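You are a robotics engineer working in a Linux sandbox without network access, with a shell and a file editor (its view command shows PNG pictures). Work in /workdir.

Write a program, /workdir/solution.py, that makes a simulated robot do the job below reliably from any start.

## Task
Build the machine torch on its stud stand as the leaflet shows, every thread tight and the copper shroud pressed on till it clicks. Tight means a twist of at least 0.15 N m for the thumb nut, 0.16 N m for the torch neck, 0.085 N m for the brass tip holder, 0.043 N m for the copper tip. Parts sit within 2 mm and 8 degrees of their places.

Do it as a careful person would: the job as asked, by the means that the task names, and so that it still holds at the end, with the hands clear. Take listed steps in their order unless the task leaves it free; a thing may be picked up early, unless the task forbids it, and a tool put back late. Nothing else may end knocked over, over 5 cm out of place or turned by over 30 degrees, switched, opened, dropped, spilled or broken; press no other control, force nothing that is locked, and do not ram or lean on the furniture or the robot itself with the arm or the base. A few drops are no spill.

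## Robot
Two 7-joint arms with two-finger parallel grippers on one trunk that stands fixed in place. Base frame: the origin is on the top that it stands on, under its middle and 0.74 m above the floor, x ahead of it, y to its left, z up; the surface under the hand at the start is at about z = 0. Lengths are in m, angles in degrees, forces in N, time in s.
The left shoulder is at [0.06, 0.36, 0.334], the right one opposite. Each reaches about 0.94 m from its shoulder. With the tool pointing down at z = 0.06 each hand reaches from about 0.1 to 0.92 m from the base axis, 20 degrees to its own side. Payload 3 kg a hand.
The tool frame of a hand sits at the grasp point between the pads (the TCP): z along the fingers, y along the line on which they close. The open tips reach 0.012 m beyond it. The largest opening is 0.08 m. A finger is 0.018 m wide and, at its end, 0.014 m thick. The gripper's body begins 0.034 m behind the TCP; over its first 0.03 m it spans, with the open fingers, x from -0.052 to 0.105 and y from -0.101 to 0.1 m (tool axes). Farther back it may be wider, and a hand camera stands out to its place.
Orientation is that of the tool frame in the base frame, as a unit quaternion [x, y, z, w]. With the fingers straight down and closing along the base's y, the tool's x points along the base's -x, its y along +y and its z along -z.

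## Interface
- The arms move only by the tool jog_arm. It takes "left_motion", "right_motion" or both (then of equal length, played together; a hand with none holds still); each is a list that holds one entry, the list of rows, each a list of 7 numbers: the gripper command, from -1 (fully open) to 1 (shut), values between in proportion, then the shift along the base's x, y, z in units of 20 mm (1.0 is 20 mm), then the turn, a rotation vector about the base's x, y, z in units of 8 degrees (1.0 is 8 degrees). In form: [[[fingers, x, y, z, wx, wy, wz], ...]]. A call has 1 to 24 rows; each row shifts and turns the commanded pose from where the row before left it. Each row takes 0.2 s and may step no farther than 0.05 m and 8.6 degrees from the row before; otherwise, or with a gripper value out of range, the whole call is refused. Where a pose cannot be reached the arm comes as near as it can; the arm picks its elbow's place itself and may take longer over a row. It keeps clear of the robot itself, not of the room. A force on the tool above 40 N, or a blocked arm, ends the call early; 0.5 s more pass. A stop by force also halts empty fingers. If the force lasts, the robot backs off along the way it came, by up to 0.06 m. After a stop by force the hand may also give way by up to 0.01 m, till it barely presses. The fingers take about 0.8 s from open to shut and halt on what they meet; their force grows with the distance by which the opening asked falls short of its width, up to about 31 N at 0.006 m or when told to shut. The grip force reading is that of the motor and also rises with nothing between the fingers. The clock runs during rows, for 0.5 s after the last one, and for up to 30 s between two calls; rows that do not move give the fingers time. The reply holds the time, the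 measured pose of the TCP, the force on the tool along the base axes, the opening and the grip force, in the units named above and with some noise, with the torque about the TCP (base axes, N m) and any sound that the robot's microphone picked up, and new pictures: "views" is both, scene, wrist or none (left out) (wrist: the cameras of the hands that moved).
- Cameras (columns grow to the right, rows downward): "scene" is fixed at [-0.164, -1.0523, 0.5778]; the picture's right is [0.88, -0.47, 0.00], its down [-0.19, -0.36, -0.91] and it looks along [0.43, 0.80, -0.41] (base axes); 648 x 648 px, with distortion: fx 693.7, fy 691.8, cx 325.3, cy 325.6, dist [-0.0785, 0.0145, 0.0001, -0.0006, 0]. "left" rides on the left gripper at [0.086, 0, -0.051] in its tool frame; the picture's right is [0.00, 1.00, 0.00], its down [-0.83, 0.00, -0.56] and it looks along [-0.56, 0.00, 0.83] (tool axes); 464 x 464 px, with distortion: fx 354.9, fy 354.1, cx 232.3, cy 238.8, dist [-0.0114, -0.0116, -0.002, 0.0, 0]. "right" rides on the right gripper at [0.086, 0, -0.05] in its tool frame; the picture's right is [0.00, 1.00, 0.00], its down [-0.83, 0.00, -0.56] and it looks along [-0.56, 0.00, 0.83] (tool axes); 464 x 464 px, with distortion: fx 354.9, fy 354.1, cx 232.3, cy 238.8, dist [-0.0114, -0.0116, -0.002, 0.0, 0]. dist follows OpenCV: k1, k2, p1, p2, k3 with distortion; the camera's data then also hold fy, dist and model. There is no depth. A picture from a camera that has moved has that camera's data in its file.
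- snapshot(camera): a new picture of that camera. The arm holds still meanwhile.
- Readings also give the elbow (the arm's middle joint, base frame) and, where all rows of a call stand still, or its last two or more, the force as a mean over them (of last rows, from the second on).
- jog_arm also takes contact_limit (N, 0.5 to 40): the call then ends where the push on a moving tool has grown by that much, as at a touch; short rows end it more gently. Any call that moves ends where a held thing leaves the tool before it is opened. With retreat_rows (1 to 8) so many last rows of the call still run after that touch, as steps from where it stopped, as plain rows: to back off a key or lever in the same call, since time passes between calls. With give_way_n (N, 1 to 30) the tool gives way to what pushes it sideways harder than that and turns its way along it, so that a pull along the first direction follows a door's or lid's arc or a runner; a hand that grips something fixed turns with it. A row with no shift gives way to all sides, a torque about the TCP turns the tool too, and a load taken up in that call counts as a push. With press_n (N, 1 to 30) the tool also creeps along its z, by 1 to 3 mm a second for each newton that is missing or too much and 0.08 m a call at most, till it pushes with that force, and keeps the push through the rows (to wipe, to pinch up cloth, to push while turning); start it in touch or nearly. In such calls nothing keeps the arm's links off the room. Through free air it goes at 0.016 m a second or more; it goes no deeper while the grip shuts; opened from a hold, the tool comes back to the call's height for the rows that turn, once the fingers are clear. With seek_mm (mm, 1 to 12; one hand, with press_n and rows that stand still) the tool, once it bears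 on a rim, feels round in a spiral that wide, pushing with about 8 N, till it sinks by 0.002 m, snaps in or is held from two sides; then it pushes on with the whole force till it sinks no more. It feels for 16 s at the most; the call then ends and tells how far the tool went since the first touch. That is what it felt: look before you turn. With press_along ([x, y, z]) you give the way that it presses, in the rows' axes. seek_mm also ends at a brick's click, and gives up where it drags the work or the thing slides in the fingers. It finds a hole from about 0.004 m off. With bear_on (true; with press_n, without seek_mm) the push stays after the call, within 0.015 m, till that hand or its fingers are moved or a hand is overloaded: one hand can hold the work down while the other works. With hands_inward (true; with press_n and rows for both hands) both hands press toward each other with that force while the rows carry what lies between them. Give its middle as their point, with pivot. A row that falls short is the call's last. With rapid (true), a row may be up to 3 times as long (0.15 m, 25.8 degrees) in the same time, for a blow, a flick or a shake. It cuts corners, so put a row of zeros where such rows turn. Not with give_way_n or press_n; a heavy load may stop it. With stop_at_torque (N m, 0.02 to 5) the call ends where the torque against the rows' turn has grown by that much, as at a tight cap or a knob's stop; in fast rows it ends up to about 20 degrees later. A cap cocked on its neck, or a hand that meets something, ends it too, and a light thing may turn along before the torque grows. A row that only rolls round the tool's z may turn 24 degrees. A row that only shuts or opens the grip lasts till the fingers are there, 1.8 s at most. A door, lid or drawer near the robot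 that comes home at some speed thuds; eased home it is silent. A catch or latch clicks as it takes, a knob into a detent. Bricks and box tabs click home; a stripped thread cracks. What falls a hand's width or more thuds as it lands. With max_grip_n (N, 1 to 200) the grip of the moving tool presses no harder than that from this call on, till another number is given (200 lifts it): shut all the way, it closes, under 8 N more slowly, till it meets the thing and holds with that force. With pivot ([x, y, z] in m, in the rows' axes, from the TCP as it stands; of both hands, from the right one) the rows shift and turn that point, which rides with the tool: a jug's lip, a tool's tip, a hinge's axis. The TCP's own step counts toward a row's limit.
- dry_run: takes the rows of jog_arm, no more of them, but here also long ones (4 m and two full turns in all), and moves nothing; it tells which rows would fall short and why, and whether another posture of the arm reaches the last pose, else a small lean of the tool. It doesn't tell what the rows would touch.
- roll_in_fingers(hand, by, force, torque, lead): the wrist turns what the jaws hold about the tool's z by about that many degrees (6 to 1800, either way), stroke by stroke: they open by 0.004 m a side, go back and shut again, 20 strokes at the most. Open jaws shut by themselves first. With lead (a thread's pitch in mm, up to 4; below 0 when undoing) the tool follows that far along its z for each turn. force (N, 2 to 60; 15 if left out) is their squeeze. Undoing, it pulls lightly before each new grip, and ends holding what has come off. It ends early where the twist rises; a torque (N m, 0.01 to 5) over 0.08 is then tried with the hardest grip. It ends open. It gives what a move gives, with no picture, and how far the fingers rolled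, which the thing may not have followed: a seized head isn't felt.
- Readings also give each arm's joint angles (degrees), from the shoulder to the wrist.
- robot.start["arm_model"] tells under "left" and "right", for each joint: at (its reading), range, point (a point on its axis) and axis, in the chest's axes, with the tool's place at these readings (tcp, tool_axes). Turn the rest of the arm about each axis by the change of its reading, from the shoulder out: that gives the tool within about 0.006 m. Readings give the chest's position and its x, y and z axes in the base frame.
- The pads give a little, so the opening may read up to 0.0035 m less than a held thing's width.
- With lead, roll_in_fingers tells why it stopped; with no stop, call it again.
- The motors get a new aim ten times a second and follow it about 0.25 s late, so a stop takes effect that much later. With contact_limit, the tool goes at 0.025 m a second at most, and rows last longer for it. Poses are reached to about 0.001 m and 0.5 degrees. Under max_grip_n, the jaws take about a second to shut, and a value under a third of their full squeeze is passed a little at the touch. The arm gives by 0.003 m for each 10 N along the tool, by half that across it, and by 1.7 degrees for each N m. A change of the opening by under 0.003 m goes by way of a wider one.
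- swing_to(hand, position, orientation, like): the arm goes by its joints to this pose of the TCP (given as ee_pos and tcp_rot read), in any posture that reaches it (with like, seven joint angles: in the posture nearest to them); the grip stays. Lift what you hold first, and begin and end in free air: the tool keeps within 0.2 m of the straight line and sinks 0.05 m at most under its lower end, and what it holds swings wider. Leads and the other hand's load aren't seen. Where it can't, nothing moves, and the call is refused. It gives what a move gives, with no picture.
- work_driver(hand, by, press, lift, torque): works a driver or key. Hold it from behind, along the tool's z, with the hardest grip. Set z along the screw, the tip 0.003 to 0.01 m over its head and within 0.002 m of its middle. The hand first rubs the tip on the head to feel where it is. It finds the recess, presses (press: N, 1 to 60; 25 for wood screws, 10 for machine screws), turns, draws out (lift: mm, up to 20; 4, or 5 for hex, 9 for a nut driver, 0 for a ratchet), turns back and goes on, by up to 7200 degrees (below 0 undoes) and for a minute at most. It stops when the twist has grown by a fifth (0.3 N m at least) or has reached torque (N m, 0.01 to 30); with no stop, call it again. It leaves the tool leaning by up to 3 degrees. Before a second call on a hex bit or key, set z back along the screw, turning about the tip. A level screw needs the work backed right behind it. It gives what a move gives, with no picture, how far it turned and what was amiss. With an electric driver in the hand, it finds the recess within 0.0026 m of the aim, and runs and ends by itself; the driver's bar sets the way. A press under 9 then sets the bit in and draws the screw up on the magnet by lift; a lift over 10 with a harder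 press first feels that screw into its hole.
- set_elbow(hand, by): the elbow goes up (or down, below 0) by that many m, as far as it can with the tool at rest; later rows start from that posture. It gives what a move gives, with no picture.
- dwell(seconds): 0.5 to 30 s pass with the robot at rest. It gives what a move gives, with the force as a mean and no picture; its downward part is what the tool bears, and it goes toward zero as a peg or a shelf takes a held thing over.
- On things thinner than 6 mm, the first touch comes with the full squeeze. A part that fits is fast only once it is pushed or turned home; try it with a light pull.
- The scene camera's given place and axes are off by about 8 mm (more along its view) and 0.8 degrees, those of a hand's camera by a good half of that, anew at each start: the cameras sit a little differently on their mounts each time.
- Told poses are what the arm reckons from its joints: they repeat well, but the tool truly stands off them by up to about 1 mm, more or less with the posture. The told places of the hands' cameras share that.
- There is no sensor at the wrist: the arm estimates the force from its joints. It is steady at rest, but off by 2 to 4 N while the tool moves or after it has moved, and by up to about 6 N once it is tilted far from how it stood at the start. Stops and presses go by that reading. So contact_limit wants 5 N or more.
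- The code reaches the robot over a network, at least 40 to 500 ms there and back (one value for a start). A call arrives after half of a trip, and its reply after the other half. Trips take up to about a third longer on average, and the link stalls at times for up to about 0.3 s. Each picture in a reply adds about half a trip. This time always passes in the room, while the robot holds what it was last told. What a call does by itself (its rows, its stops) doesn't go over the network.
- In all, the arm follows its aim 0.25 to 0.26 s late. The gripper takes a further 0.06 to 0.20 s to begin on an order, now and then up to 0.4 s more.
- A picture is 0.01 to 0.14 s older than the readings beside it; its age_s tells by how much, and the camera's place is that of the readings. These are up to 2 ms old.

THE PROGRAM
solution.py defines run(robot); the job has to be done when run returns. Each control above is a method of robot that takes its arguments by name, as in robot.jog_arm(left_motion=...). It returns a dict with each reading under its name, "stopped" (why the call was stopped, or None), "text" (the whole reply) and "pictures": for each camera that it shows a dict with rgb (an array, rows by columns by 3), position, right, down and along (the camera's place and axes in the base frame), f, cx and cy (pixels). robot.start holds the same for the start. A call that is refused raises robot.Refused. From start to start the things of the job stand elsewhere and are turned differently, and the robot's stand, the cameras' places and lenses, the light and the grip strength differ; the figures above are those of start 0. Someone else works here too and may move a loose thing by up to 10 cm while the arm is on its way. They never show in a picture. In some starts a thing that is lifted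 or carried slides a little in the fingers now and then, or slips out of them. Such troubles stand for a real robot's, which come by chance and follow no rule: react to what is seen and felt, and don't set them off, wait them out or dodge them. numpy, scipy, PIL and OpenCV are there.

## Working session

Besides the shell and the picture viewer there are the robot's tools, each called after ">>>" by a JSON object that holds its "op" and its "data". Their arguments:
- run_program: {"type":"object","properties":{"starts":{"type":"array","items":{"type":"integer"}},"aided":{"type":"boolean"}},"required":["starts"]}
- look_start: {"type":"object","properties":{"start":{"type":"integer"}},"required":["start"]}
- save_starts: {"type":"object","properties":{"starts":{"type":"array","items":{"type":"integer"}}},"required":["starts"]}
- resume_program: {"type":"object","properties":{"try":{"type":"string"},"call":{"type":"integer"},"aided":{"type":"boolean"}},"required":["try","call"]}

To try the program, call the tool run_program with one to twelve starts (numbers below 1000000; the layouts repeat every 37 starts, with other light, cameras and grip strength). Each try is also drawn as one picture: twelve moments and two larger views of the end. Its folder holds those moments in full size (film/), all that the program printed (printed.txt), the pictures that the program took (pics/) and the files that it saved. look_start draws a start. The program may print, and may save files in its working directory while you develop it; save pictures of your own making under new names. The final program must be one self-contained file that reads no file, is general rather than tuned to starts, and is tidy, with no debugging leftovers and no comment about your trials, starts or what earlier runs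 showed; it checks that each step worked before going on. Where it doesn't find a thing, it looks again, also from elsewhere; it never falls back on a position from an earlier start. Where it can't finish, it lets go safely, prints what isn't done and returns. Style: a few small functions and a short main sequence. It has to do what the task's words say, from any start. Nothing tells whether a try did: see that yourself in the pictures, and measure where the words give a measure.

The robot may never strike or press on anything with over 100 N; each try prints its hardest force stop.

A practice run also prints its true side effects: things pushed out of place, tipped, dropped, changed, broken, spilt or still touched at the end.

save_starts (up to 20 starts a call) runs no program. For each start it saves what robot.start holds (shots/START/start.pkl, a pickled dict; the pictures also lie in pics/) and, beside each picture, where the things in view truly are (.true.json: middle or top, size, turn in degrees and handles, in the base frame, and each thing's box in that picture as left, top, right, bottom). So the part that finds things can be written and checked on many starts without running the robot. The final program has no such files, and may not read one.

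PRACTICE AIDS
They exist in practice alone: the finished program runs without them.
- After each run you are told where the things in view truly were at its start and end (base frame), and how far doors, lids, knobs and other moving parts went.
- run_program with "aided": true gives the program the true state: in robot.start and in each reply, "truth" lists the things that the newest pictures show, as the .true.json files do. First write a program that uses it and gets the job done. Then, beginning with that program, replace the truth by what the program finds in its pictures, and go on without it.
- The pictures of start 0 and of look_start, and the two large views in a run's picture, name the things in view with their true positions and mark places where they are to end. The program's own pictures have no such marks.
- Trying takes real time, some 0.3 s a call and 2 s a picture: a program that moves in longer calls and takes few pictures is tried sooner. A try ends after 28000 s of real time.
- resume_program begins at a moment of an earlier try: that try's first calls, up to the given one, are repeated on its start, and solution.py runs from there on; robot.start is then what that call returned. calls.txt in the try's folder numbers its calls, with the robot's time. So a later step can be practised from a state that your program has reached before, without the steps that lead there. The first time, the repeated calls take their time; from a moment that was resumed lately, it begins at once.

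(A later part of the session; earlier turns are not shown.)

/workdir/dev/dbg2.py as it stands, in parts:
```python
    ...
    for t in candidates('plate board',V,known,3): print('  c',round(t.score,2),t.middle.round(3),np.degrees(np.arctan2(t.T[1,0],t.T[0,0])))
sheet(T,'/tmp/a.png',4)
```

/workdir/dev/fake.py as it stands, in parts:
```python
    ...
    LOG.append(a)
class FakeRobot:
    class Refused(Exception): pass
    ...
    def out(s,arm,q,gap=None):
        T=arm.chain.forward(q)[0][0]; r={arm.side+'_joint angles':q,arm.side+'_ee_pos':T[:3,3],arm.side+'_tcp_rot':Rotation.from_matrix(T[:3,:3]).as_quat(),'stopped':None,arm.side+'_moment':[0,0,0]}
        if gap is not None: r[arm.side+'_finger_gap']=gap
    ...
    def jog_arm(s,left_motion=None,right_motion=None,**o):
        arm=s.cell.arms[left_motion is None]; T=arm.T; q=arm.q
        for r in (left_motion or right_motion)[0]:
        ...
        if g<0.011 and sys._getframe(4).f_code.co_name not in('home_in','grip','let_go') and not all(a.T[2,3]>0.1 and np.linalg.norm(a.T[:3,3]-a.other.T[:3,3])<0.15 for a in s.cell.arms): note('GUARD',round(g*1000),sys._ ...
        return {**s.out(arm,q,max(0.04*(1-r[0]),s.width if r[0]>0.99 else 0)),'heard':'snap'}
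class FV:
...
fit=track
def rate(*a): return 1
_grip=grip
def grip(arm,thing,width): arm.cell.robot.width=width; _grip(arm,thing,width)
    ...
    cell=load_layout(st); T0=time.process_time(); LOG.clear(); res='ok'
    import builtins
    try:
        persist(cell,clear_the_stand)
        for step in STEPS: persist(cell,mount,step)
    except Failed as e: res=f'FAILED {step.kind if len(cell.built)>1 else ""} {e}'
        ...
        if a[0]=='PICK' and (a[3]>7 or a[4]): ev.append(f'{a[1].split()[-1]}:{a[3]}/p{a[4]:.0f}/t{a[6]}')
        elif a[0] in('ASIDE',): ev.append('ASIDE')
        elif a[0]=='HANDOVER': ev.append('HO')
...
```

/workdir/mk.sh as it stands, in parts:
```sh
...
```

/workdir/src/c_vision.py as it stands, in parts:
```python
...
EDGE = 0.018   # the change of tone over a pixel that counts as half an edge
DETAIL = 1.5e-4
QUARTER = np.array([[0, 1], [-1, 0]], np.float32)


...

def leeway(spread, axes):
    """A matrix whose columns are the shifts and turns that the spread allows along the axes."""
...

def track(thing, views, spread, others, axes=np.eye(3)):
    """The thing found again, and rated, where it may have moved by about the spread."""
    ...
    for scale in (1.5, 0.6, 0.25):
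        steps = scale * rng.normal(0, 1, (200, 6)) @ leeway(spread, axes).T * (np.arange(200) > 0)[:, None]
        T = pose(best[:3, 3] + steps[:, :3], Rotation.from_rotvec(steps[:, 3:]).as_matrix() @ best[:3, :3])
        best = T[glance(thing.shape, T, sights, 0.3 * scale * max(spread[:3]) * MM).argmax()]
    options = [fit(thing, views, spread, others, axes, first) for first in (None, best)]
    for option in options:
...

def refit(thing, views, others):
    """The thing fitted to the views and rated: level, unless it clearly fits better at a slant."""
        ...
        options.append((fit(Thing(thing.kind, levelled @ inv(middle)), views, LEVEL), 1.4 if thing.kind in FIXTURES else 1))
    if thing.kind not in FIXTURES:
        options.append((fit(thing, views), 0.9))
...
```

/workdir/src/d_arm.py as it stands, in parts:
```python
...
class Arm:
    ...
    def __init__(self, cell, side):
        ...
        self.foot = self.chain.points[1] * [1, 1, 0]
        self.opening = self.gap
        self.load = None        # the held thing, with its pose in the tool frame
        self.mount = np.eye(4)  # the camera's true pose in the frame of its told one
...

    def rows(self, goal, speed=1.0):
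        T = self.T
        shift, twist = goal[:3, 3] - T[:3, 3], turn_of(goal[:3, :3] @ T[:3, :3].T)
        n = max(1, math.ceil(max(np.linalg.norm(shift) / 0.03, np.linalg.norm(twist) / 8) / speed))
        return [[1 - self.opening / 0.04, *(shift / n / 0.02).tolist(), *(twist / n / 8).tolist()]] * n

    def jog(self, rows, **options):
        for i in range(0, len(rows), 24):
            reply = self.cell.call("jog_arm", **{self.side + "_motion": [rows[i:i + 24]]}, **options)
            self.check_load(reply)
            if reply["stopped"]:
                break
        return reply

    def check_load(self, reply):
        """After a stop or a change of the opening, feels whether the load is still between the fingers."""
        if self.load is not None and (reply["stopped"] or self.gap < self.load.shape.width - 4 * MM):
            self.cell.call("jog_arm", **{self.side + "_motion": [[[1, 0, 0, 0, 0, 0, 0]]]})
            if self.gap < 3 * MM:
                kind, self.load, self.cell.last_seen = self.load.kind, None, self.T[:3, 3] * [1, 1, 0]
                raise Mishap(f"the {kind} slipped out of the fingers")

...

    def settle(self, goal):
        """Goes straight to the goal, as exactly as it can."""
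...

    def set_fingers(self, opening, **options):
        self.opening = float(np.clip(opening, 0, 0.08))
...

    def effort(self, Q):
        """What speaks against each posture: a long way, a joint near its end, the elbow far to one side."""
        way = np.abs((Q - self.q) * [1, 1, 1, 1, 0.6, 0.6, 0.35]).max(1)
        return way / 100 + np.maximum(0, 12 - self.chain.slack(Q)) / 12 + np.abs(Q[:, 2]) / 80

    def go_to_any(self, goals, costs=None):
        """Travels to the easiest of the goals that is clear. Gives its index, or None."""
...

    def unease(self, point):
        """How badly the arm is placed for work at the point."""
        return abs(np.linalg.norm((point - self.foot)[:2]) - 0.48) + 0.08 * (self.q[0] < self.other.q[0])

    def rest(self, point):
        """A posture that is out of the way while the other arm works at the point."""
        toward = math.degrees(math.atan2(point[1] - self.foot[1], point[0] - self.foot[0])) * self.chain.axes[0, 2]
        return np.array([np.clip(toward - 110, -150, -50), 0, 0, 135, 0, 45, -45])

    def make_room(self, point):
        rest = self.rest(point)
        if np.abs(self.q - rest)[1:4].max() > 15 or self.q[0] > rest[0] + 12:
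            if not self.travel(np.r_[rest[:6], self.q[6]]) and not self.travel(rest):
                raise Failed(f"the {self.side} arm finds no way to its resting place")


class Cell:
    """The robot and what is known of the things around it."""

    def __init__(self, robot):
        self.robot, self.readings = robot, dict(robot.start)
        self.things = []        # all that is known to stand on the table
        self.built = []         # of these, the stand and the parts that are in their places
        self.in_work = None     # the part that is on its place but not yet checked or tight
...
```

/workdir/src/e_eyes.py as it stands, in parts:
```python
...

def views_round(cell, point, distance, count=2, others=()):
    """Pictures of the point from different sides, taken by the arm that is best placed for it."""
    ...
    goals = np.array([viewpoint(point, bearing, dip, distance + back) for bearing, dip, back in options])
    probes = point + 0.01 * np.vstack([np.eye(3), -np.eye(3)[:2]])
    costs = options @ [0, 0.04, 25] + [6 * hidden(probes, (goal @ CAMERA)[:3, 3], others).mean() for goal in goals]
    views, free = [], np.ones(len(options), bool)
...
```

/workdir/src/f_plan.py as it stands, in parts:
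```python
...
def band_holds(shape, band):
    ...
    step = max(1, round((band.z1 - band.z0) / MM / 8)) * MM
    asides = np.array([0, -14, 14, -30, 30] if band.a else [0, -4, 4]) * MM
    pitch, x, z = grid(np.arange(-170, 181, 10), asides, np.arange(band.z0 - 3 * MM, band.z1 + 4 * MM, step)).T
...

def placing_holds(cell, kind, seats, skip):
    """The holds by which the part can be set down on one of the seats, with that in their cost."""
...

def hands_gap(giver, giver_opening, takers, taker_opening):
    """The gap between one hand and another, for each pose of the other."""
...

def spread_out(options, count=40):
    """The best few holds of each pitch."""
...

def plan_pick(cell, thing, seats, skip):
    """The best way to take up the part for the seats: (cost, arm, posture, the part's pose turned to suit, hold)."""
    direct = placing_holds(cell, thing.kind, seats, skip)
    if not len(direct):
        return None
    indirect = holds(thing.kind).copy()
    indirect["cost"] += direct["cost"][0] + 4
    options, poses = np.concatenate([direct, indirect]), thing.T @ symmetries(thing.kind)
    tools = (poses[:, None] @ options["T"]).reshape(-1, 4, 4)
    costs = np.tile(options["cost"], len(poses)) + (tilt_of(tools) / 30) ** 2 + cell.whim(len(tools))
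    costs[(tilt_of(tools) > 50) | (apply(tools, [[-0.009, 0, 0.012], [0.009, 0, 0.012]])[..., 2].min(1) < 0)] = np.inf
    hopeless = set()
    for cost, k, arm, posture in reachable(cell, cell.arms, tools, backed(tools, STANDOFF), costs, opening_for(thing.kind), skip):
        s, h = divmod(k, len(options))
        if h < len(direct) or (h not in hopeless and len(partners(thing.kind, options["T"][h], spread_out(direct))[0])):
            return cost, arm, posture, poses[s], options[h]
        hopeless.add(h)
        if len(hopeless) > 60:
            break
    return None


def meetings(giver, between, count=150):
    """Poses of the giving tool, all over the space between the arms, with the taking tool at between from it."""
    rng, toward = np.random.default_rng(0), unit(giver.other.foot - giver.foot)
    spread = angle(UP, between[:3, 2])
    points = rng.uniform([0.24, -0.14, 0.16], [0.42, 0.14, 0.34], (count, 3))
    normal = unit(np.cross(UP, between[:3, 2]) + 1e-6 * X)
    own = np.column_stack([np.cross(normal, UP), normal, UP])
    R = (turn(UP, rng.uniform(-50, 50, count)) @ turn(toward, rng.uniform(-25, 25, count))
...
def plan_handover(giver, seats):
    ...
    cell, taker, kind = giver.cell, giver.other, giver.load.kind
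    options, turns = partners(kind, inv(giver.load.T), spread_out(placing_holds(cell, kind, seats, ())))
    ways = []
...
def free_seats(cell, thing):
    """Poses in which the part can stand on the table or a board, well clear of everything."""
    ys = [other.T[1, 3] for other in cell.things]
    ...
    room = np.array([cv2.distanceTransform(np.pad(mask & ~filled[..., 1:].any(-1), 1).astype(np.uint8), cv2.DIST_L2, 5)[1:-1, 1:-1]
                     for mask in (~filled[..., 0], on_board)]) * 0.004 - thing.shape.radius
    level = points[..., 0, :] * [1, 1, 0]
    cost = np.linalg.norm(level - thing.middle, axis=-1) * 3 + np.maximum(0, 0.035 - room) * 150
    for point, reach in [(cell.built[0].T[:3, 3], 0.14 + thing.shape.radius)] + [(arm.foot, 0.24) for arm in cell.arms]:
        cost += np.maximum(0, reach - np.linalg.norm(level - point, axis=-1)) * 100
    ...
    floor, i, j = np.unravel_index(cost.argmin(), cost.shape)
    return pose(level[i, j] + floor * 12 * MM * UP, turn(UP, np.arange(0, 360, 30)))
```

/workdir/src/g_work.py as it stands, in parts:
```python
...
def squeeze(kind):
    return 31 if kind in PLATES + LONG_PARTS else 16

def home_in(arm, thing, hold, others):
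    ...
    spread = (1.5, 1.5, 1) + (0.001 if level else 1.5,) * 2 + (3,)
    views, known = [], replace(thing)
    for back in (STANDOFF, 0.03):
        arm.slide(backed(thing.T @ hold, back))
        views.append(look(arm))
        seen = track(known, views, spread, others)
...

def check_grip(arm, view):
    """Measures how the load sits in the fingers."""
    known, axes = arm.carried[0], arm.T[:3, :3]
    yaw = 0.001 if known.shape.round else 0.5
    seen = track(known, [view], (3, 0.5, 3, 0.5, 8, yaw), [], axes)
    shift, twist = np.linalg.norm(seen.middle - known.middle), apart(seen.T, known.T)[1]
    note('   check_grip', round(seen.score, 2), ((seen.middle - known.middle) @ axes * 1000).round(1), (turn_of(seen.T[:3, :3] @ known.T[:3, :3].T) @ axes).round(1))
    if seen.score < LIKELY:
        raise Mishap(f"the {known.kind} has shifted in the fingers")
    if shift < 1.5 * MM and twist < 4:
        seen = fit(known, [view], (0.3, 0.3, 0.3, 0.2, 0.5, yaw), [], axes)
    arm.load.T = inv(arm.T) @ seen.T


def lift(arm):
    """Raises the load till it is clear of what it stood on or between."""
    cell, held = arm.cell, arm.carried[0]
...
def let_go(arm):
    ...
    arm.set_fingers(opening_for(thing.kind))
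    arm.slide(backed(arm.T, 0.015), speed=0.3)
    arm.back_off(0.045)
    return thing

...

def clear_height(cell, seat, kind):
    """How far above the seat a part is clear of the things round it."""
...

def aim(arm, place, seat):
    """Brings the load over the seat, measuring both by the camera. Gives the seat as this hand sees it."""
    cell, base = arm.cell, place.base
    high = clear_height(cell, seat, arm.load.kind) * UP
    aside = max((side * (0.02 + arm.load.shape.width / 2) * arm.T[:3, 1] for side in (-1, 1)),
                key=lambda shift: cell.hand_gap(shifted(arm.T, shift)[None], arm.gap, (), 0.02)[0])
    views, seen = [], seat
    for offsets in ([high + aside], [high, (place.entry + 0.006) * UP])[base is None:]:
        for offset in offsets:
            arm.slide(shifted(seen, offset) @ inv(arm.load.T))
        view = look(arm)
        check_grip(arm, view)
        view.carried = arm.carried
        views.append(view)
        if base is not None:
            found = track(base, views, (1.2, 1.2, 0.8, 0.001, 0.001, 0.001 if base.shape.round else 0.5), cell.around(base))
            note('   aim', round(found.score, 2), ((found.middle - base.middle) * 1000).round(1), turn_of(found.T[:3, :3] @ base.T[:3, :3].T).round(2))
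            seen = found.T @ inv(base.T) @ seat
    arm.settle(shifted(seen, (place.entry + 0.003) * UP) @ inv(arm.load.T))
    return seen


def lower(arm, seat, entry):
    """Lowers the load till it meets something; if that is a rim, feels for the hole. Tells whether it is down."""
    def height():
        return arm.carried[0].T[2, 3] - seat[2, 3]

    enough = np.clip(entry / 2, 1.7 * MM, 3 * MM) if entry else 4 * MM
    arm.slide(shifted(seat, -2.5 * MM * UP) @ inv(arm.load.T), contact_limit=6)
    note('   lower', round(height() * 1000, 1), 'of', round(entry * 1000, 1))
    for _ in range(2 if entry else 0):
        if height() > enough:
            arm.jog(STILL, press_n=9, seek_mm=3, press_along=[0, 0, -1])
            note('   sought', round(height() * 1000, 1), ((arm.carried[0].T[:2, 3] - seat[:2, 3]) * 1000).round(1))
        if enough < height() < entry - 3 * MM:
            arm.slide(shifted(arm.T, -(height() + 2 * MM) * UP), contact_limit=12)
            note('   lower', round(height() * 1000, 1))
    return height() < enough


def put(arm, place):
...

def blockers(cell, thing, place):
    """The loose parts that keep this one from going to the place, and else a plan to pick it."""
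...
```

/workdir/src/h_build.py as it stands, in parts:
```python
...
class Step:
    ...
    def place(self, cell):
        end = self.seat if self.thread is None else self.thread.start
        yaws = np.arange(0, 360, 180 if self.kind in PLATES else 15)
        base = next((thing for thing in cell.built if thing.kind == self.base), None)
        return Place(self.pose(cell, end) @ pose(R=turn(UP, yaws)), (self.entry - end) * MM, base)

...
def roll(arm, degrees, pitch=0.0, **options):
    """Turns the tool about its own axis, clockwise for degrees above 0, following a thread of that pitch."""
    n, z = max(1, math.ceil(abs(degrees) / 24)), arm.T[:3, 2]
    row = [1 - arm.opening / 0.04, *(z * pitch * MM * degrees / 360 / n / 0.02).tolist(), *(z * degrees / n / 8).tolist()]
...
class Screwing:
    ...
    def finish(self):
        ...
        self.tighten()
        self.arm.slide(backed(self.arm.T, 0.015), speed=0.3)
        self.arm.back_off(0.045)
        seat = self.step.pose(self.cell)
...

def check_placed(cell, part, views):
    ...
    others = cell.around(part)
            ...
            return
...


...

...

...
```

```bash
cd /workdir && cp -r src src_old2 && cat > dev/ed.py <<'E'
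def sub(f,a,b):
    f='/workdir/src/'+[x for x in __import__('os').listdir('/workdir/src') if x.startswith(f)][0] if len(f)==1 else f
    s=open(f).read(); assert s.count(a)==1,(f,a,s.count(a)); open(f,'w').write(s.replace(a,b))
def put(f,start,end,new):
    "replaces from start up to (not including) end"
    f='/workdir/src/'+[x for x in __import__('os').listdir('/workdir/src') if x.startswith(f)][0]
    s=open(f).read(); assert s.count(start)==1,(f,start,s.count(start)); i=s.index(start); j=s.index(end,i+1) if end else len(s); open(f,'w').write(s[:i]+new+s[j:])
E
python3 - <<'E'
exec(open('dev/ed.py').read())
# ---- vision
put('c','def leeway(','def rate(','''def leeway(thing, spread, about=None):
    """A matrix whose columns are the shifts and turns that the spread allows, along and about the axes of a pose."""
    about = pose(thing.middle) if about is None else about
    columns = np.kron(np.eye(2), about[:3, :3])
    columns[:3, 3:] = np.cross(about[:3, :3].T, thing.middle - about[:3, 3]).T
    return columns * np.array(spread) * np.repeat([MM, np.pi / 180], 3)


def fit(thing, views, spread=FREE, others=(), about=None, first=None):
    """The thing moved so that its edges lie on those in the views, beginning with its middle at first."""
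    columns, centre, size = leeway(thing, spread, about), pose(thing.shape.middle), thing.shape.size
    prior, start = inv(columns).T @ inv(columns), thing.T @ centre
    T = start if first is None else first
    for width in (14, 9, 6, 6, 4, 3, 2, 2, 1.5)[0 if size > 0.09 else 2 if size > 0.04 else 4:]:
        H, g = prior, prior @ np.r_[start[:3, 3] - T[:3, 3], np.radians(turn_of(start[:3, :3] @ T[:3, :3].T))]
        for view in views:
            P, xy, normals = view.outline(Thing(thing.kind, T @ inv(centre)), others)[:3]
            if len(P) < 5:
                continue
            offsets, clear = view.find_edges(xy, normals, width)
            push = np.column_stack([((view.project(P + 1e-4 * e) - xy) * normals).sum(1) * 1e4 for e in np.eye(3)])
            swell = (push * (P - T[:3, 3])).sum(1) * BLUR / size   # an outline may seem a little too large or too small
            J = np.column_stack([push, np.cross(P - T[:3, 3], push), offsets, swell])
            sums = J.T @ (J * (clear / (1 + (offsets / (0.35 * width)) ** 2))[:, None])
            sums -= np.outer(sums[7], sums[7]) / (sums[7, 7] + 1)
            H, g = H + sums[:6, :6], g + sums[:6, 6]
        T = nudged(T, np.linalg.solve(H, g))
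    return Thing(thing.kind, T @ inv(centre))


''')
sub('c','DETAIL = 1.5e-4\n','DETAIL = 1.5e-4\nBLUR = 0.4 * MM\n')
sub('c','def track(thing, views, spread, others, axes=np.eye(3)):','def track(thing, views, spread, others, about=None):')
sub('c','leeway(spread, axes).T * (np.arange(200)','leeway(thing, spread, about).T * (np.arange(200)')
sub('c','fit(thing, views, spread, others, axes, first)','fit(thing, views, spread, others, about, first)')
put('c','def refit(','    if thing.kind not in FIXTURES:','''def levelled(thing):
    """The thing turned about its middle till it stands or lies level."""
    tilt, middle = angle(thing.axis, UP), pose(thing.shape.middle)
    slant = unit(np.cross(UP, thing.axis)) * math.radians(90 * round(tilt / 90) - tilt)
    return Thing(thing.kind, nudged(thing.T @ middle, np.r_[0, 0, 0, slant]) @ inv(middle))


def refit(thing, views, others):
    """The thing fitted to the views and rated: level, unless it clearly fits better at a slant."""
    options = []
    if angle(thing.axis, levelled(thing).axis) < 15:
        options.append((fit(levelled(thing), views, LEVEL), 1.4 if thing.kind in FIXTURES else 1))
''')
# ---- arm
sub('d','''        self.opening = self.gap
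''','''        self.aim, self.opening = self.T, self.gap   # what the arm and the fingers were last told
''')
put('d','    def rows(self','    def check_load','''    def rows(self, goal, speed=1.0):
        shift, twist = goal[:3, 3] - self.aim[:3, 3], turn_of(goal[:3, :3] @ self.aim[:3, :3].T)
        n = max(1, math.ceil(max(np.linalg.norm(shift) / 0.03, np.linalg.norm(twist) / 8) / speed))
        return [[1 - self.opening / 0.04, *(shift / n / 0.02).tolist(), *(twist / n / 8).tolist()]] * n

    def jog(self, rows, **options):
        for i in range(0, len(rows), 24):
            reply = self.cell.call("jog_arm", **{self.side + "_motion": [rows[i:i + 24]]}, **options)
            step = np.sum(rows[i:i + 24], axis=0)[1:] * np.repeat([0.02, math.radians(8)], 3)
            if "row's line" in str(reply["stopped"]):
                self.aim = shifted(self.aim, unit(step[:3]) * (unit(step[:3]) @ (self.T - self.aim)[:3, 3]))
            elif reply["stopped"] or "press_n" in options or "out of reach" in reply["text"]:
                self.aim = self.T
            else:
                self.aim = nudged(self.aim, step)
            self.check_load(reply)
            if reply["stopped"]:
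                break
        return reply

''')
put('d','    def settle(','    def set_fingers','''    def back_off(self, by, speed=1.0):
        self.slide(self.aim @ pose([0, 0, -by]), speed)

''')
sub('d','''                self.check_load(reply)
                if reply["stopped"]:
                    return False''','''                self.aim = self.T if reply["stopped"] else T
                self.check_load(reply)
                if reply["stopped"]:
                    return False''')
put('d','    def effort(','    def go_to_any','''    def effort(self, Q):
        """What speaks against each posture: a long way, a joint near its end, the elbow aside, the wrist turned over."""
        way = np.abs((Q - self.q) * [1, 1, 1, 1, 0.6, 0.6, 0.35]).max(1)
        return way / 100 + np.maximum(0, 12 - self.chain.slack(Q)) / 12 + np.abs(Q[:, 2]) / 80 + (np.abs(Q[:, 4]) / 130) ** 2

''')
put('d','    def unease(','class Cell','''    def unease(self, point):
        """How badly the arm is placed for work at the point."""
        reach = np.linalg.norm((point - self.foot)[:2])
        return max(0.36 - reach, 1.5 * (reach - 0.55), 0) + 0.08 * (self.bearing < self.other.bearing)

    @property
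    def bearing(self):
        """The way in which the arm points: 0 is straight ahead, below 0 is outward."""
        return self.q[0] + self.q[2]

    def rest(self, point):
        """A posture that is out of the way while the other arm works at the point."""
        toward = math.degrees(math.atan2(point[1] - self.foot[1], point[0] - self.foot[0])) * self.chain.axes[0, 2]
        return np.array([np.clip(toward - 110, -150, -50), 10, 0, 120, 0, 50, -45])

    def make_room(self, point):
        rest = self.rest(point)
        if np.abs(self.q - rest)[[1, 3, 5]].max() > 12 or self.bearing > rest[0] + 12:
            if not self.travel(np.r_[rest[:6], self.q[6]]) and not self.travel(rest):
                raise Mishap(f"the {self.side} arm finds no way to its resting place")


''')
# ---- eyes
put('e','def views_round(','    probes =','''def look_across(arm):
    """A view with the hand rolled to one side, as a list; empty if there is no room for that."""
    q, aim = arm.q, arm.aim
    for degrees in (80, -80, 45, -45):
        aside = q + degrees * np.eye(7)[6]
        if arm.chain.slack(aside) > 4 and arm.margin(aside)[0] > -0.01 and arm.leg_is_clear(q, aside) and arm.travel(aside):
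            view = look(arm)
            arm.travel(q)
            arm.slide(aim)
            return [view]
    return []


def views_round(cell, point, distance, count=2, others=()):
    """Pictures of the point from different sides, taken by the arm that is best placed for it."""
    options = grid(np.arange(0, 360, 30), np.array([54, 66, 78]), np.array([0, 0.04, 0.12]), np.array([0, 180]))
    goals = np.array([viewpoint(point, bearing, dip, distance + back, roll) for bearing, dip, back, roll in options])
''')
sub('e','costs = options @ [0, 0.04, 25] +','costs = options @ [0, 0.04, 25, 0.005] +')
# ---- planning
put('f','def placing_holds(','def hands_gap','''def awkwardness(tools):
    """What speaks against setting a part down with the tool at these slants."""
    tilt = tilt_of(tools)
    return np.where(tilt > 100, np.inf, np.minimum(tilt / 12, 2 + tilt / 90))


def placing_holds(cell, kind, options, seats, skip):
    """Those holds by which the part can be set down on one of the seats, with that in their cost."""
    tools = (seats[::1 + len(seats) // 13, None] @ options["T"]).reshape(-1, 4, 4)
    cost = awkwardness(tools)
    cost[cost < np.inf] += hand_room(cell, tools[cost < np.inf], opening_for(kind), skip)
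    options = options.copy()
    options["cost"] += cost.reshape(-1, max(len(options), 1)).min(0, initial=np.inf)
    return np.sort(options[np.isfinite(options["cost"])], order="cost")


def taking_holds(cell, kind, seats, skip=()):
    """The best few holds of each pitch for a hand that takes the part over to set it on one of the seats."""
    options = placing_holds(cell, kind, holds(kind)[tilt_of(seats[0] @ holds(kind)["T"]) < 35], seats, skip)
    rank = np.array([(options["pitch"][:i] == pitch).sum() for i, pitch in enumerate(options["pitch"])])
    return options[np.argsort(rank + 0.1 * options["cost"])[:40]]


def clear_height(cell, seat, kind):
    """How far above the seat a part is clear of the things round it."""
    near = [thing for thing in cell.things if thing.distance(seat[None, :3, 3], 0.2)[0] < SHAPES[kind].radius + 0.05]
    bottom = Thing(kind, seat).box[0][2]
    return max([0] + [thing.box[1][2] - bottom for thing in near if thing.kind in PARTS + FIXTURES]) + 0.022


def lookout(tools, height):
    """Where a tool waits, over its place, so that its camera sees the place."""
    return shifted(tools, height * UP - 0.05 * np.sin(np.radians(tilt_of(tools)))[..., None] ** 2 * tools[..., :3, 2])


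def ways_to_put(arm, load, seats, skip=(), count=5):
    """Ways to set down a part that is held like the load, the best first: (posture at the lookout, seat)."""
    tools = seats @ inv(load.T)
    starts = lookout(tools, clear_height(arm.cell, seats[0], load.kind))
    ways = reachable(arm.cell, [arm], tools, starts, awkwardness(tools) + arm.cell.whim(len(tools)), opening_for(load.kind), skip)
    return [(posture, seats[k]) for _, (_, k, _, posture) in zip(range(count), ways)]


''')
put('f','def spread_out(','def meetings','''def plan_pick(cell, thing, seats, skip):
    """The best way to take up the part, for the seats if any: (cost, arm, posture, the part's pose turned to suit, hold)."""
    kind, poses = thing.kind, thing.T @ symmetries(thing.kind)
    options = holds(kind)[(tilt_of(poses[:, None] @ holds(kind)["T"]) < 50).any(0)]
    direct, takers = options, options[:0]
    if seats is not None:
        direct, takers = placing_holds(cell, kind, options, seats, skip), taking_holds(cell, kind, seats, skip)
        options["cost"] += takers["cost"].min(initial=np.inf) + 6
        options = np.concatenate([direct, options])

    @lru_cache(maxsize=None)
    def leads_on(arm, h):
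        if h >= len(direct):
            return len(partners(kind, options["T"][h], takers)[0])
        return seats is None or ways_to_put(arm, Thing(kind, inv(options["T"][h])), seats, skip, 1)

    tools = (poses[:, None] @ options["T"]).reshape(-1, 4, 4)
    costs = np.tile(options["cost"], len(poses)) + (tilt_of(tools) / 30) ** 2 + cell.whim(len(tools))
    costs[(tilt_of(tools) > 50) | (apply(tools, [[-0.009, 0, 0.012], [0.009, 0, 0.012]])[..., 2].min(1) < 0)] = np.inf
    for cost, k, arm, posture in reachable(cell, cell.arms, tools, backed(tools, STANDOFF), costs, opening_for(kind), skip):
        s, h = divmod(k, len(options))
        if leads_on(arm, h):
            return cost, arm, posture, poses[s], options[h]
        if leads_on.cache_info().currsize > 100:
            break
    return None


''')
sub('f','spread_out(placing_holds(cell, kind, seats, ())))','taking_holds(cell, kind, seats))')
sub('f','asides = np.array([0, -14, 14, -30, 30] if band.a else [0, -4, 4]) * MM','asides = np.array([0, -14, 14, -30, 30] if band.a else [0, -5, 5] if band.r0 < 6 * MM else [0, -4, 4]) * MM')
sub('f','''    """Poses in which the part can stand on the table or a board, well clear of everything."""''','''    """Poses in which the part, slanted as it is, can rest on the table or a board, well clear of everything."""
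    low, high = thing.box
    radius = np.linalg.norm((apply(thing.T, thing.shape.corners) - thing.middle)[:, :2], axis=1).max()''')
sub('f','* 0.004 - thing.shape.radius','* 0.004 - radius')
sub('f','0.14 + thing.shape.radius)]','0.14 + radius)]')
sub('f','''    return pose(level[i, j] + floor * 12 * MM * UP, turn(UP, np.arange(0, 360, 30)))''','''    spot = level[i, j] + (floor * 12 * MM - low[2]) * UP
    return pose(spot, turn(UP, np.arange(0, 360, 30))) @ shifted(thing.T, -thing.middle * [1, 1, 0])''')
sub('f','    low, high = thing.box\n','')
sub('f','12 * MM - low[2])','12 * MM - thing.box[0][2])')
# ---- handling
sub('g','return 31 if kind in PLATES + LONG_PARTS else 16','return 31 if kind in PLATES + LONG_PARTS else 16 if kind == "insulator ring" else 25')
sub('g','''    views, known = [], replace(thing)
    for back in (STANDOFF, 0.03):
        arm.slide(backed(thing.T @ hold, back))
''','''    known = replace(thing)
    arm.slide(backed(thing.T @ hold, STANDOFF))
    views = look_across(arm)
    for back in (STANDOFF, 0.03):
        if back < STANDOFF:
            arm.slide(backed(thing.T @ hold, back))
''')
put('g','def check_grip(','def lift(','''def check_grip(arm, view):
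    """Measures how the load sits in the fingers. One view cannot tell all: a slip is taken to go up or down."""
    known, pads = arm.carried[0], arm.T @ pose([0, 0, 6 * MM])
    x, _, z = 0.2 + 3 * np.abs(pads[2, :3])
    yaw, others = 0.001 if known.shape.round else 0.5, arm.cell.around(known)
    seen = track(known, [view], (x, 0.5, z, 0.5, 8, yaw), others, pads)
    slip = np.abs((apply(seen.T, known.shape.corners) - apply(known.T, known.shape.corners)) @ pads[:3, [0, 2]]).max()
    note('   check_grip', round(seen.score, 2), round(slip * 1000, 1), ((seen.middle - known.middle) @ pads[:3, :3] * 1000).round(1), (turn_of(seen.T[:3, :3] @ known.T[:3, :3].T) @ pads[:3, :3]).round(1))
    if seen.score < LIKELY * min(1, view.outline(seen, others)[-1] / 0.6):
        raise Mishap(f"the {known.kind} has shifted in the fingers")
    if slip < 1.8 * MM:
        seen = fit(known, [view], (0.03, 0.4, 0.03, 0.05, 0.1, yaw), others, pads)
    arm.load.T = inv(arm.T) @ seen.T


''')
sub('g','''    arm.slide(backed(arm.T, 0.015), speed=0.3)
    arm.back_off(0.045)
    return thing''','''    arm.back_off(0.015, speed=0.3)
    arm.back_off(0.045)
    return thing''')
put('g','def clear_height(','def blockers','''def aim(arm, place, seat, across=True):
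    """Brings the load over the seat, measuring both by the camera. Gives the seat as this hand sees it."""
    cell, base, seen = arm.cell, place.base, seat
    high = clear_height(cell, seat, arm.load.kind)
    arm.slide(lookout(seat @ inv(arm.load.T), high))
    views = look_across(arm) if base else []
    for heights in ([high], [place.entry + 0.006], [place.entry + 0.003])[:3 if base else 1]:
        if len(views) < 3:
            pass
    return seen


''')
put('g','def aim(','def blockers','''def aim(arm, place, seat):
    """Brings the load over the seat, measuring both by the camera. Gives the seat as this hand sees it."""
    cell, base, seen = arm.cell, place.base, seat
    high = clear_height(cell, seat, arm.load.kind)
    arm.slide(lookout(seat @ inv(arm.load.T), high))
    views = look_across(arm) if base else []
    for heights in ([high, place.entry + 0.006], [place.entry + 0.003]):
        views.append(look(arm))
        check_grip(arm, views[-1])
        if base:
            found = track(base, views, (1.2, 1.2, 0.8, 0.001, 0.001, 0.001 if base.shape.round else 0.5), cell.around(base))
            note('   aim', len(views), round(found.score, 2), ((found.middle - base.middle) * 1000).round(1), turn_of(found.T[:3, :3] @ base.T[:3, :3].T).round(2))
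            seen = found.T @ inv(base.T) @ seat
        for height in heights:
            arm.slide(shifted(seen, height * UP) @ inv(arm.load.T))
    return seen


def lower(arm, seat, entry):
    """Lowers the load till it meets something; if that is a rim, feels for the hole. Tells whether it is down."""
    def height():
        return arm.carried[0].T[2, 3] - seat[2, 3]

    enough = np.clip(entry / 2, 1.7 * MM, 3 * MM) if entry else 4 * MM
    arm.slide(shifted(seat, -2.5 * MM * UP) @ inv(arm.load.T), speed=0.08, contact_limit=6)
    note('   lower', round(height() * 1000, 1), 'of', round(entry * 1000, 1), ((arm.carried[0].T[:2, 3] - seat[:2, 3]) * 1000).round(1))
    for _ in range(2 if entry else 0):
        if height() > enough:
            arm.jog(STILL, press_n=8, seek_mm=3, press_along=[0, 0, -1])
            check_grip(arm, look(arm))
            note('   sought', round(height() * 1000, 1), ((arm.carried[0].T[:2, 3] - seat[:2, 3]) * 1000).round(1))
            if angle(arm.carried[0].axis, seat[:3, 2]) > 6:
                return False
        if enough < height() < entry - 3 * MM:
            arm.slide(shifted(arm.T, -(height() + 2 * MM) * UP), speed=0.08, contact_limit=12)
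            note('   lower', round(height() * 1000, 1))
    return height() < enough


def put(arm, place):
    """Brings the load onto its place, by way of the other hand if need be. Gives the arm that holds it, and the seat."""
    ways = ways_to_put(arm, arm.load, place.seats)
    if not ways:
        arm = hand_over(arm, place.seats)
        ways = ways_to_put(arm, arm.load, place.seats)
    arm.other.make_room(place.seats[0, :3, 3])
    seat = next((seat for posture, seat in ways if arm.travel(posture)), None)
    if seat is None:
        raise Mishap(f"the hand finds no way to set the {arm.load.kind} down")
    note('PUT', arm.load.kind, arm.side, arm.q.round())
    for _ in range(3):
        seen = aim(arm, place, seat)
        if lower(arm, seen, place.entry):
            return arm, seen
        rise = clear_height(arm.cell, seat, arm.load.kind) + seat[2, 3] - arm.carried[0].T[2, 3]
        arm.slide(shifted(arm.T, rise * UP), speed=0.3)
    raise Mishap(f"the {arm.load.kind} does not go on")


''')
put('g','def blockers',None,'''def blockers(cell, thing, seats):
    """The loose parts that keep this one from going to the seats, and else a plan to pick it."""
    found = in_the_way(cell, thing, -MM) + ([] if seats is None else in_the_way(cell, Thing(thing.kind, seats[0]), 4 * MM))
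    found = [other for other in found if other is not thing]
    plan = None if found else plan_pick(cell, thing, seats, [thing])
    if found or plan:
        return found, plan
    places = np.array([thing.middle] + ([] if seats is None else [seats[0, :3, 3]]))
    near = sorted((other for other in cell.loose if other is not thing),
                  key=lambda other: other.distance(places, 0.2).min() - other.box[1][2] / 2)
    for count in (1, 2, 4):
        if plan_pick(cell, thing, seats, [thing] + near[:count]):
            return near[:count][::-1], None
    raise Mishap(f"the hands have no room for the {thing.kind}")


def fetch(cell, thing, seats=None, waiting=()):
    """Takes the part up for the seats, after setting aside what is in its way. Gives the arm that holds it."""
    for _ in range(5):
        inspect(cell, thing)
        found, plan = blockers(cell, thing, seats)
        if plan:
            return pick(cell, thing, plan)
        found = [other for other in found if other not in waiting]
        if not found:
            break
        note('ASIDE', found[0].kind, found[0].middle.round(3))
        put_away(fetch(cell, found[0], None, (*waiting, thing)))
    raise Mishap(f"the {thing.kind} is shut in")


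def put_away(arm):
    """Sets the load down on a free spot, level if the hand can do that."""
    cell, kind = arm.cell, arm.load.kind
    hanging = Thing(kind, pose(arm.T[:3, 3], DOWN) @ arm.load.T)
    for resting in (levelled(hanging), hanging):
        seats = free_seats(cell, resting)
        arm.other.make_room(seats[0, :3, 3])
        for posture, seat in ways_to_put(arm, arm.load, seats):
            if arm.travel(posture):
                arm.slide(shifted(seat, 0.012 * UP) @ inv(arm.load.T), speed=0.5, contact_limit=8)
                lower(arm, seat, 0)
                cell.things.append(replace(let_go(arm), score=LIKELY))
                return
    raise Mishap(f"the {arm.side} hand finds no place to lay the {kind} down")
''')
# ---- build
sub('h','''        yaws = np.arange(0, 360, 180 if self.kind in PLATES else 15)
''','''        turns = pose(R=turn(UP, np.arange(0, 360, 15))) if self.kind == "brass tip holder" else symmetries(self.kind)
''')
sub('h','self.pose(cell, end) @ pose(R=turn(UP, yaws)), (self.entry','self.pose(cell, end) @ turns, (self.entry')
sub('h','''        self.arm.slide(backed(self.arm.T, 0.015), speed=0.3)
''','''        self.arm.back_off(0.015, speed=0.3)
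''')
sub('h','n, z = max(1, math.ceil(abs(degrees) / 24)), arm.T[:3, 2]','n, z = max(1, math.ceil(abs(degrees) / 24)), arm.aim[:3, 2]')
sub('h','find(cell, step.kind), place), place)','find(cell, step.kind), place.seats), place)')
put('h','def check_placed(','def set_in(','''def check_placed(cell, part, views):
    """Makes sure that the part is at its place, by the views at hand or else from two other sides."""
    others = cell.around(part)
    for closer in [False] * bool(views) + [True]:
        views = views_round(cell, part.middle, 0.145 + part.shape.size) if closer else views
        seen = track(part, views, (0.4 + closer, 0.4 + closer, 3, 2, 2, 1), others)
        sights = [(view, view.unexplained(others)) for view in views]
        rival = settle_on(part.kind, climb(part.kind, part.middle, sights, others), views, others)
        note('   in place', round(seen.score, 2), ((seen.middle - part.middle) * 1000).round(1), round(angle(seen.axis, part.axis), 1), 'rival', round(rival.score, 2), ((rival.middle - part.middle) * 1000).round(1), round(angle(rival.axis, UP)))
        seen = rival if rival.score > 1.15 * seen.score else seen
        slant = math.sin(math.radians(angle(seen.axis, part.axis)))
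        if seen.score > LIKELY and np.linalg.norm(seen.middle - part.middle) < 2.5 * MM and slant < 0.12:
            return
    cell.in_work, cell.last_seen = None, part.middle * [1, 1, 0]
    part.T, part.score = seen.T, seen.score
    if seen.score < SURE:
        cell.things.remove(part)
    raise Mishap(f"the {part.kind} is not in its place")


''')
sub('h','''    cell.in_work = Thing(step.kind, seat)
''','''    cell.in_work = Thing(step.kind, seat if seat[2, 2] > 0 else seat @ symmetries(step.kind)[-1])
''')
put('h','def shut_in_later(','def get_bearings','''def shut_in_later(cell, thing):
    """Whether the loose part would be much harder to get at beside what is built before it."""
    if cell.built[0].distance(thing.middle[None], 0.2)[0] > 0.11:
        return False
    steps = STEPS[:max(i for i, step in enumerate(STEPS) if step.kind == thing.kind) + 1]
    seats, loose, things = steps[-1].place(cell).seats, cell.loose, cell.things
    now = plan_pick(cell, thing, seats, loose)
    cell.things = things + [Thing(step.kind, step.pose(cell)) for step in steps[:-1]]
    later = plan_pick(cell, thing, seats, loose)
    cell.things = things
    return now is not None and (later is None or later[0] > now[0] + 5)


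def clear_the_stand(cell):
    """Sets aside the parts that stand too near the stand."""
    for thing in sorted(cell.loose, key=lambda thing: -thing.box[1][2]):
        if thing in cell.things and shut_in_later(cell, thing):
            note('ASIDE', thing.kind, thing.middle.round(3))
            put_away(fetch(cell, thing))


''')
sub('dev/fake.py',"'stopped':None,","'stopped':None,'text':'',")
sub('dev/fake.py',"T=arm.T; q=arm.q","T=arm.aim; q=arm.q")
sub('dev/fake.py',"def rate(*a): return 1","def rate(*a): return 1\ndef check_placed(*a): pass")
sub('dev/fake.py',"return {**s.out(arm,q,","return {**s.out(arm,q,")
sub('dev/fake.py',"'heard':'snap'}","'heard':'snap','text':'' if ok[0] else 'out of reach'}")
sub('dev/fake.py',"elif a[0] in('ASIDE',): ev.append('ASIDE')","elif a[0] in('ASIDE',): ev.append('ASIDE-'+a[1].split()[-1])\n        elif a[0]=='MISHAP' and str(a[1]) not in ev: ev.append(str(a[1]))")
sub('dev/fake.py',"class FakeRobot:","import builtins\ndef print(*a,**k):\n    if a[0]!='trying again:': builtins.print(*a,**k)\nclass FakeRobot:")
E
cat > dev/fk.sh <<'E'
#!/bin/bash
cd /workdir; ./mk.sh; export OMP_NUM_THREADS=1
python3 dev/fake.py $1 > /tmp/f1 2>&1 & python3 dev/fake.py $2 > /tmp/f2 2>&1; wait; cat /tmp/f1 /tmp/f2 | cut -c1-${3:-420}
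E
chmod +x dev/fk.sh; dev/fk.sh 0,1,2,3,4,5,6,7,8 9,10,11,12,13,14,15,16,17
```

```text
0 FAILED thumb nut too many mishaps 73s calls 344 swings 178 ASIDE-plate plate:0.9/p10/t14 ASIDE-spring SHORT right [ -12.   -8.   62.  172.   31.   13. -250.] slide back_off spring:9.6/p90/t3 SHORT right [ -72.   10.   -0.  120.   -0.   50. -250.] set_fingers pick HO the hands have no room for the thumb nut
1 FAILED die spring too many mishaps 54s calls 222 swings 127 spring:5.2/p170/t10 spring:5.1/p160/t20 the hands have no room for the die spring
2 ok 37s calls 617 swings 277 ASIDE-diffuser diffuser:1.6/p-170/t10 spring:1.8/p180/t0 SHORT right [ -42.    4.   79.  171.  -24.    9. -209.] slide aim SHORT right [ -23.    1.   65.  172.   -5.    8. -223.] slide back_off SHORT right [  -6.  -21.   63.  170.   45.   26. -256.] slide back_off nut:4.4/p10/t10 ring:2.0/p180/t0 tip:2.1/p-10/t10 shroud:6.7/p-30/t30
3 ok 39s calls 585 swings 254 nut:6.0/p-10/t34 GUARD 8 _rd GUARD 8 wind_back ring:2.3/p180/t0 holder:2.3/p-10/t10
4 FAILED thumb nut too many mishaps 89s calls 307 swings 170 spring:11.1/p-100/t10 HO the hands have no room for the thumb nut
5 ok 50s calls 632 swings 264 ASIDE-neck neck:1.1/p-70/t1 nut:3.4/p-20/t20 GUARD 7 _rd GUARD 7 wind_back neck:4.0/p-90/t0 GUARD 6 back_off ring:3.2/p180/t0 holder:6.9/p170/t10 HO tip:4.6/p80/t10
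6 ok 47s calls 561 swings 231 nut:4.0/p-10/t10 neck:2.7/p-10/t10 ring:2.2/p180/t0 shroud:3.4/p90/t0
7 ok 53s calls 603 swings 273 spring:4.8/p170/t10 spring:6.1/p170/t10 nut:5.1/p-20/t12 GUARD 6 _rd GUARD 6 wind_back nut:6.1/p-30/t24 ring:2.0/p180/t0 shroud:5.4/p80/t10
8 ok 54s calls 601 swings 261 housing:4.2/p-10/t12 nut:9.2/p-110/t20 HO ring:5.5/p-160/t20 holder:2.8/p-10/t10 diffuser:5.1/p-100/t10
9 ok 59s calls 661 swings 305 ASIDE-holder plate:5.5/p10/t10 SHORT right [  28.   17.   -9.  157. -100.  -12. -150.] slide back_off spring:3.7/p-170/t10 spring:3.6/p170/t10 nut:3.4/p-20/t20 the hands have no room for the torch neck neck:8.2/p-30/t30 ring:4.6/p170/t10 diffuser:2.8/p180/t0
10 FAILED copper tip too many mishaps 70s calls 599 swings 287 ASIDE-diffuser diffuser:1.4/p-170/t10 housing:2.8/p-10/t10 neck:6.2/p-80/t18 ring:2.1/p180/t0 the hands have no room for the copper tip GUARD 5 back_off
11 FAILED spring housing too many mishaps 22s calls 63 swings 31 ASIDE-holder holder:1.0/p10/t10 the hands have no room for the spring housing
12 FAILED  too many mishaps 60s calls 45 swings 31 ASIDE-ring ring:2.3/p180/t0 the hands have no room for the insulating plate
13 FAILED copper tip too many mishaps 85s calls 493 swings 212 neck:5.7/p-20/t20 ring:2.4/p180/t0 holder:2.1/p-10/t10 diffuser:2.3/p10/t10 the hands have no room for the copper tip
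14 ok 50s calls 580 swings 250 housing:3.7/p10/t10 GUARD 7 _rd GUARD 7 wind_back ring:3.2/p180/t0 diffuser:1.7/p170/t10 shroud:5.9/p-90/t15
15 FAILED  too many mishaps 106s calls 37 swings 23 ASIDE-plate the hands have no room for the insulating plate
16 ok 48s calls 618 swings 276 spring:10.3/p-80/t10 HO ring:3.9/p170/t10
17 ok 48s calls 556 swings 225 nut:3.8/p-20/t27 GUARD 5 _rd GUARD 5 wind_back GUARD -52 _rd GUARD -52 wind_back ring:4.7/p180/t0
```

```bash
cd /workdir && cat > dev/why.py <<'E'
import os; os.environ['NORUN']='1'
exec(open('/workdir/dev/fake.py').read())
def topmap(cell,px=0.0022):
    xs,ys=np.arange(0.62,-0.06,-px),np.arange(0.66,-0.66,-px); im=np.full((len(xs),len(ys),3),200,'uint8')
    C={'blue':(150,90,40),'red':(0,0,220),'copper':(40,90,190),'brass':(40,170,190),'yellow':(0,230,255),'steel':(150,140,140),'white':(255,255,255),'black':(30,30,30)}
    L=[(apply(t.T,s.corners),s) for t in cell.things for s in t.shape.solids]
    for P,s in sorted(L,key=lambda a:a[0][:,2].max()):
        xy=np.column_stack([(0.66-P[:,1])/px,(0.62-P[:,0])/px]).round().astype(np.int32); h=cv2.convexHull(xy)
        cv2.fillConvexPoly(im,h,C[s.colour]); cv2.polylines(im,[h],True,(0,0,0),1)
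    return im
def advance(cell,n):
    "pretend the first n steps are done"
    for step in STEPS[:n]:
        t=max([t for t in cell.loose if t.kind==step.kind],key=lambda t:t.score); t.T=step.pose(cell); cell.built.append(t)
def why(cell,thing,seats):
    kind=thing.kind; poses=thing.T@symmetries(kind); skip=[thing]
    print(kind,(thing.middle*1000).round(),'tilt',round(angle(thing.axis,UP)),'r',[round(np.linalg.norm((thing.middle-a.foot)[:2]),3) for a in cell.arms],'bottom',round(thing.box[0][2]*1000,1))
    o=holds(kind)[(tilt_of(poses[:,None]@holds(kind)['T'])<50).any(0)]
    d=placing_holds(cell,kind,o,seats,skip) if seats is not None else o
    print(' options',len(o),'direct',len(d),np.unique(d['pitch']),'takers',len(taking_holds(cell,kind,seats,skip)) if seats is not None else '')
    for name,oo in (('direct',d),('any',o)):
        tools=(poses[:,None]@oo['T']).reshape(-1,4,4); ok=(tilt_of(tools)<=50)&(apply(tools,[[-0.009,0,0.012],[0.009,0,0.012]])[...,2].min(1)>=0)
        tools=tools[ok]
        if not len(tools): print('  ',name,'none'); continue
        room=np.isfinite(hand_room(cell,tools,opening_for(kind),skip)); tools=tools[room]
        s=f'  {name}: tilt ok {ok.sum()} room {room.sum()}'
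        tools=tools[::1+len(tools)//600]
        for a in cell.arms:
            if len(tools):
                i,Q=a.chain.postures(tools); w=a.ways_in(tools,backed(tools,STANDOFF),opening_for(kind))[0]
                g=a.robot_gap(Q,opening_for(kind),a.other.rest(thing.middle)).max()*1000 if len(Q) else 0
                s+=f' | {a.side} ik {len(set(i))} gap {g:.0f} ways {len(set(w))}'
        print(s)
E
cat > /tmp/t.py <<'E'
exec(open('/workdir/dev/why.py').read())
M=[]
for st,n,kind in (('0',8,'thumb nut'),('1',5,'die spring'),('4',8,'thumb nut'),('9',9,'torch neck'),('10',13,'copper tip'),('11',1,'spring housing'),('12',0,'insulating plate'),('13',13,'copper tip'),('15',0,'insulating plate')):
    cell=load_layout(st); im=topmap(cell); cv2.putText(im,st,(5,20),0,0.7,(0,0,0),2); M.append(im)
    ts=[t for t in cell.loose if t.kind==kind]
    advance(cell,n); print('==',st)
    for t in ts:
        if t not in cell.built: why(cell,t,STEPS[n].place(cell).seats)
sheet(M,'/tmp/a.png',3)
E
OMP_NUM_THREADS=1 python3 /tmp/t.py
```

```text
== 0
thumb nut [ 247. -368.   19.] tilt 0 r [np.float64(0.752), np.float64(0.187)] bottom 11.7
 options 528 direct 436 [-50. -40. -30. -20. -10.   0.  10.  20.  30.  40.  50.] takers 40
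  direct: tilt ok 9600 room 1414 | left ik 413 gap 65 ways 88 | right ik 362 gap 65 ways 11
  any: tilt ok 11544 room 1414 | left ik 406 gap 70 ways 93 | right ik 363 gap 70 ways 25
== 1
die spring [178. 385.  11.] tilt 0 r [np.float64(0.12), np.float64(0.754)] bottom -0.1
 options 634 direct 57 [-170. -160. -150. -140. -130.  -40.  -30.  -20.  -10.    0.   10.   20.   30.   40.   50.  130.  140.  150.  160.  170.  180.] takers 22
  direct: tilt ok 1332 room 114 | left ik 106 gap 5 ways 0 | right ik 83 gap 5 ways 0
  any: tilt ok 7008 room 473 | left ik 430 gap 5 ways 0 | right ik 307 gap 6 ways 0
== 4
thumb nut [ 241. -492.    6.] tilt 7 r [np.float64(0.871), np.float64(0.224)] bottom -1.5
 options 528 direct 436 [-50. -40. -30. -20. -10.   0.  10.  20.  30.  40.  50.] takers 40
  direct: tilt ok 4304 room 2252 | left ik 9 gap 21 ways 0 | right ik 537 gap 115 ways 313
  any: tilt ok 4304 room 2252 | left ik 11 gap 21 ways 3 | right ik 536 gap 115 ways 309
== 9
torch neck [ 171. -390.   41.] tilt 0 r [np.float64(0.758), np.float64(0.115)] bottom -0.5
 options 467 direct 466 [-50. -40. -30. -20. -10.   0.  10.  20.  30.  40.  50.] takers 40
  direct: tilt ok 9600 room 2726 | left ik 357 gap 19 ways 5 | right ik 203 gap 12 ways 0
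  any: tilt ok 9600 room 2726 | left ik 364 gap 20 ways 5 | right ik 193 gap 16 ways 0
== 10
copper tip [ 179. -360.   14.] tilt 0 r [np.float64(0.73), np.float64(0.119)] bottom -0.2
 options 361 direct 271 [-50. -40. -30. -20. -10.   0.  10.  20.  30.  40.  50.] takers 40
  direct: tilt ok 5136 room 123 | left ik 55 gap 3 ways 0 | right ik 100 gap 9 ways 0
  any: tilt ok 5136 room 123 | left ik 55 gap 3 ways 0 | right ik 100 gap 9 ways 0
== 11
spring housing [490. 122.   8.] tilt 0 r [np.float64(0.491), np.float64(0.646)] bottom 0.2
 options 448 direct 63 [-30. -20. -10.   0.  10.  20.] takers 40
  direct: tilt ok 82 room 0
  any: tilt ok 394 room 0
== 12
insulating plate [209. 273.  23.] tilt 0 r [np.float64(0.173), np.float64(0.65)] bottom 18.2
 options 625 direct 30 [ 0. 10.] takers 30
  direct: tilt ok 60 room 29 | left ik 29 gap 17 ways 0 | right ik 29 gap 16 ways 0
  any: tilt ok 1184 room 382 | left ik 369 gap 53 ways 48 | right ik 382 gap 53 ways 133
== 13
copper tip [257. -93.  12.] tilt 90 r [np.float64(0.494), np.float64(0.332)] bottom 7.3
 options 664 direct 271 [-100.  -90.  -80.  -70.  -60.  -50.   50.   60.   70.   80.   90.  100.] takers 40
  direct: tilt ok 1293 room 0
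  any: tilt ok 2768 room 0
== 15
insulating plate [164.  17.  24.] tilt 0 r [np.float64(0.358), np.float64(0.391)] bottom 19.6
 options 625 direct 30 [ 0. 10.] takers 30
  direct: tilt ok 60 room 42 | left ik 42 gap -8 ways 0 | right ik 42 gap -8 ways 0
  any: tilt ok 1184 room 602 | left ik 248 gap 30 ways 12 | right ik 301 gap 30 ways 12
```

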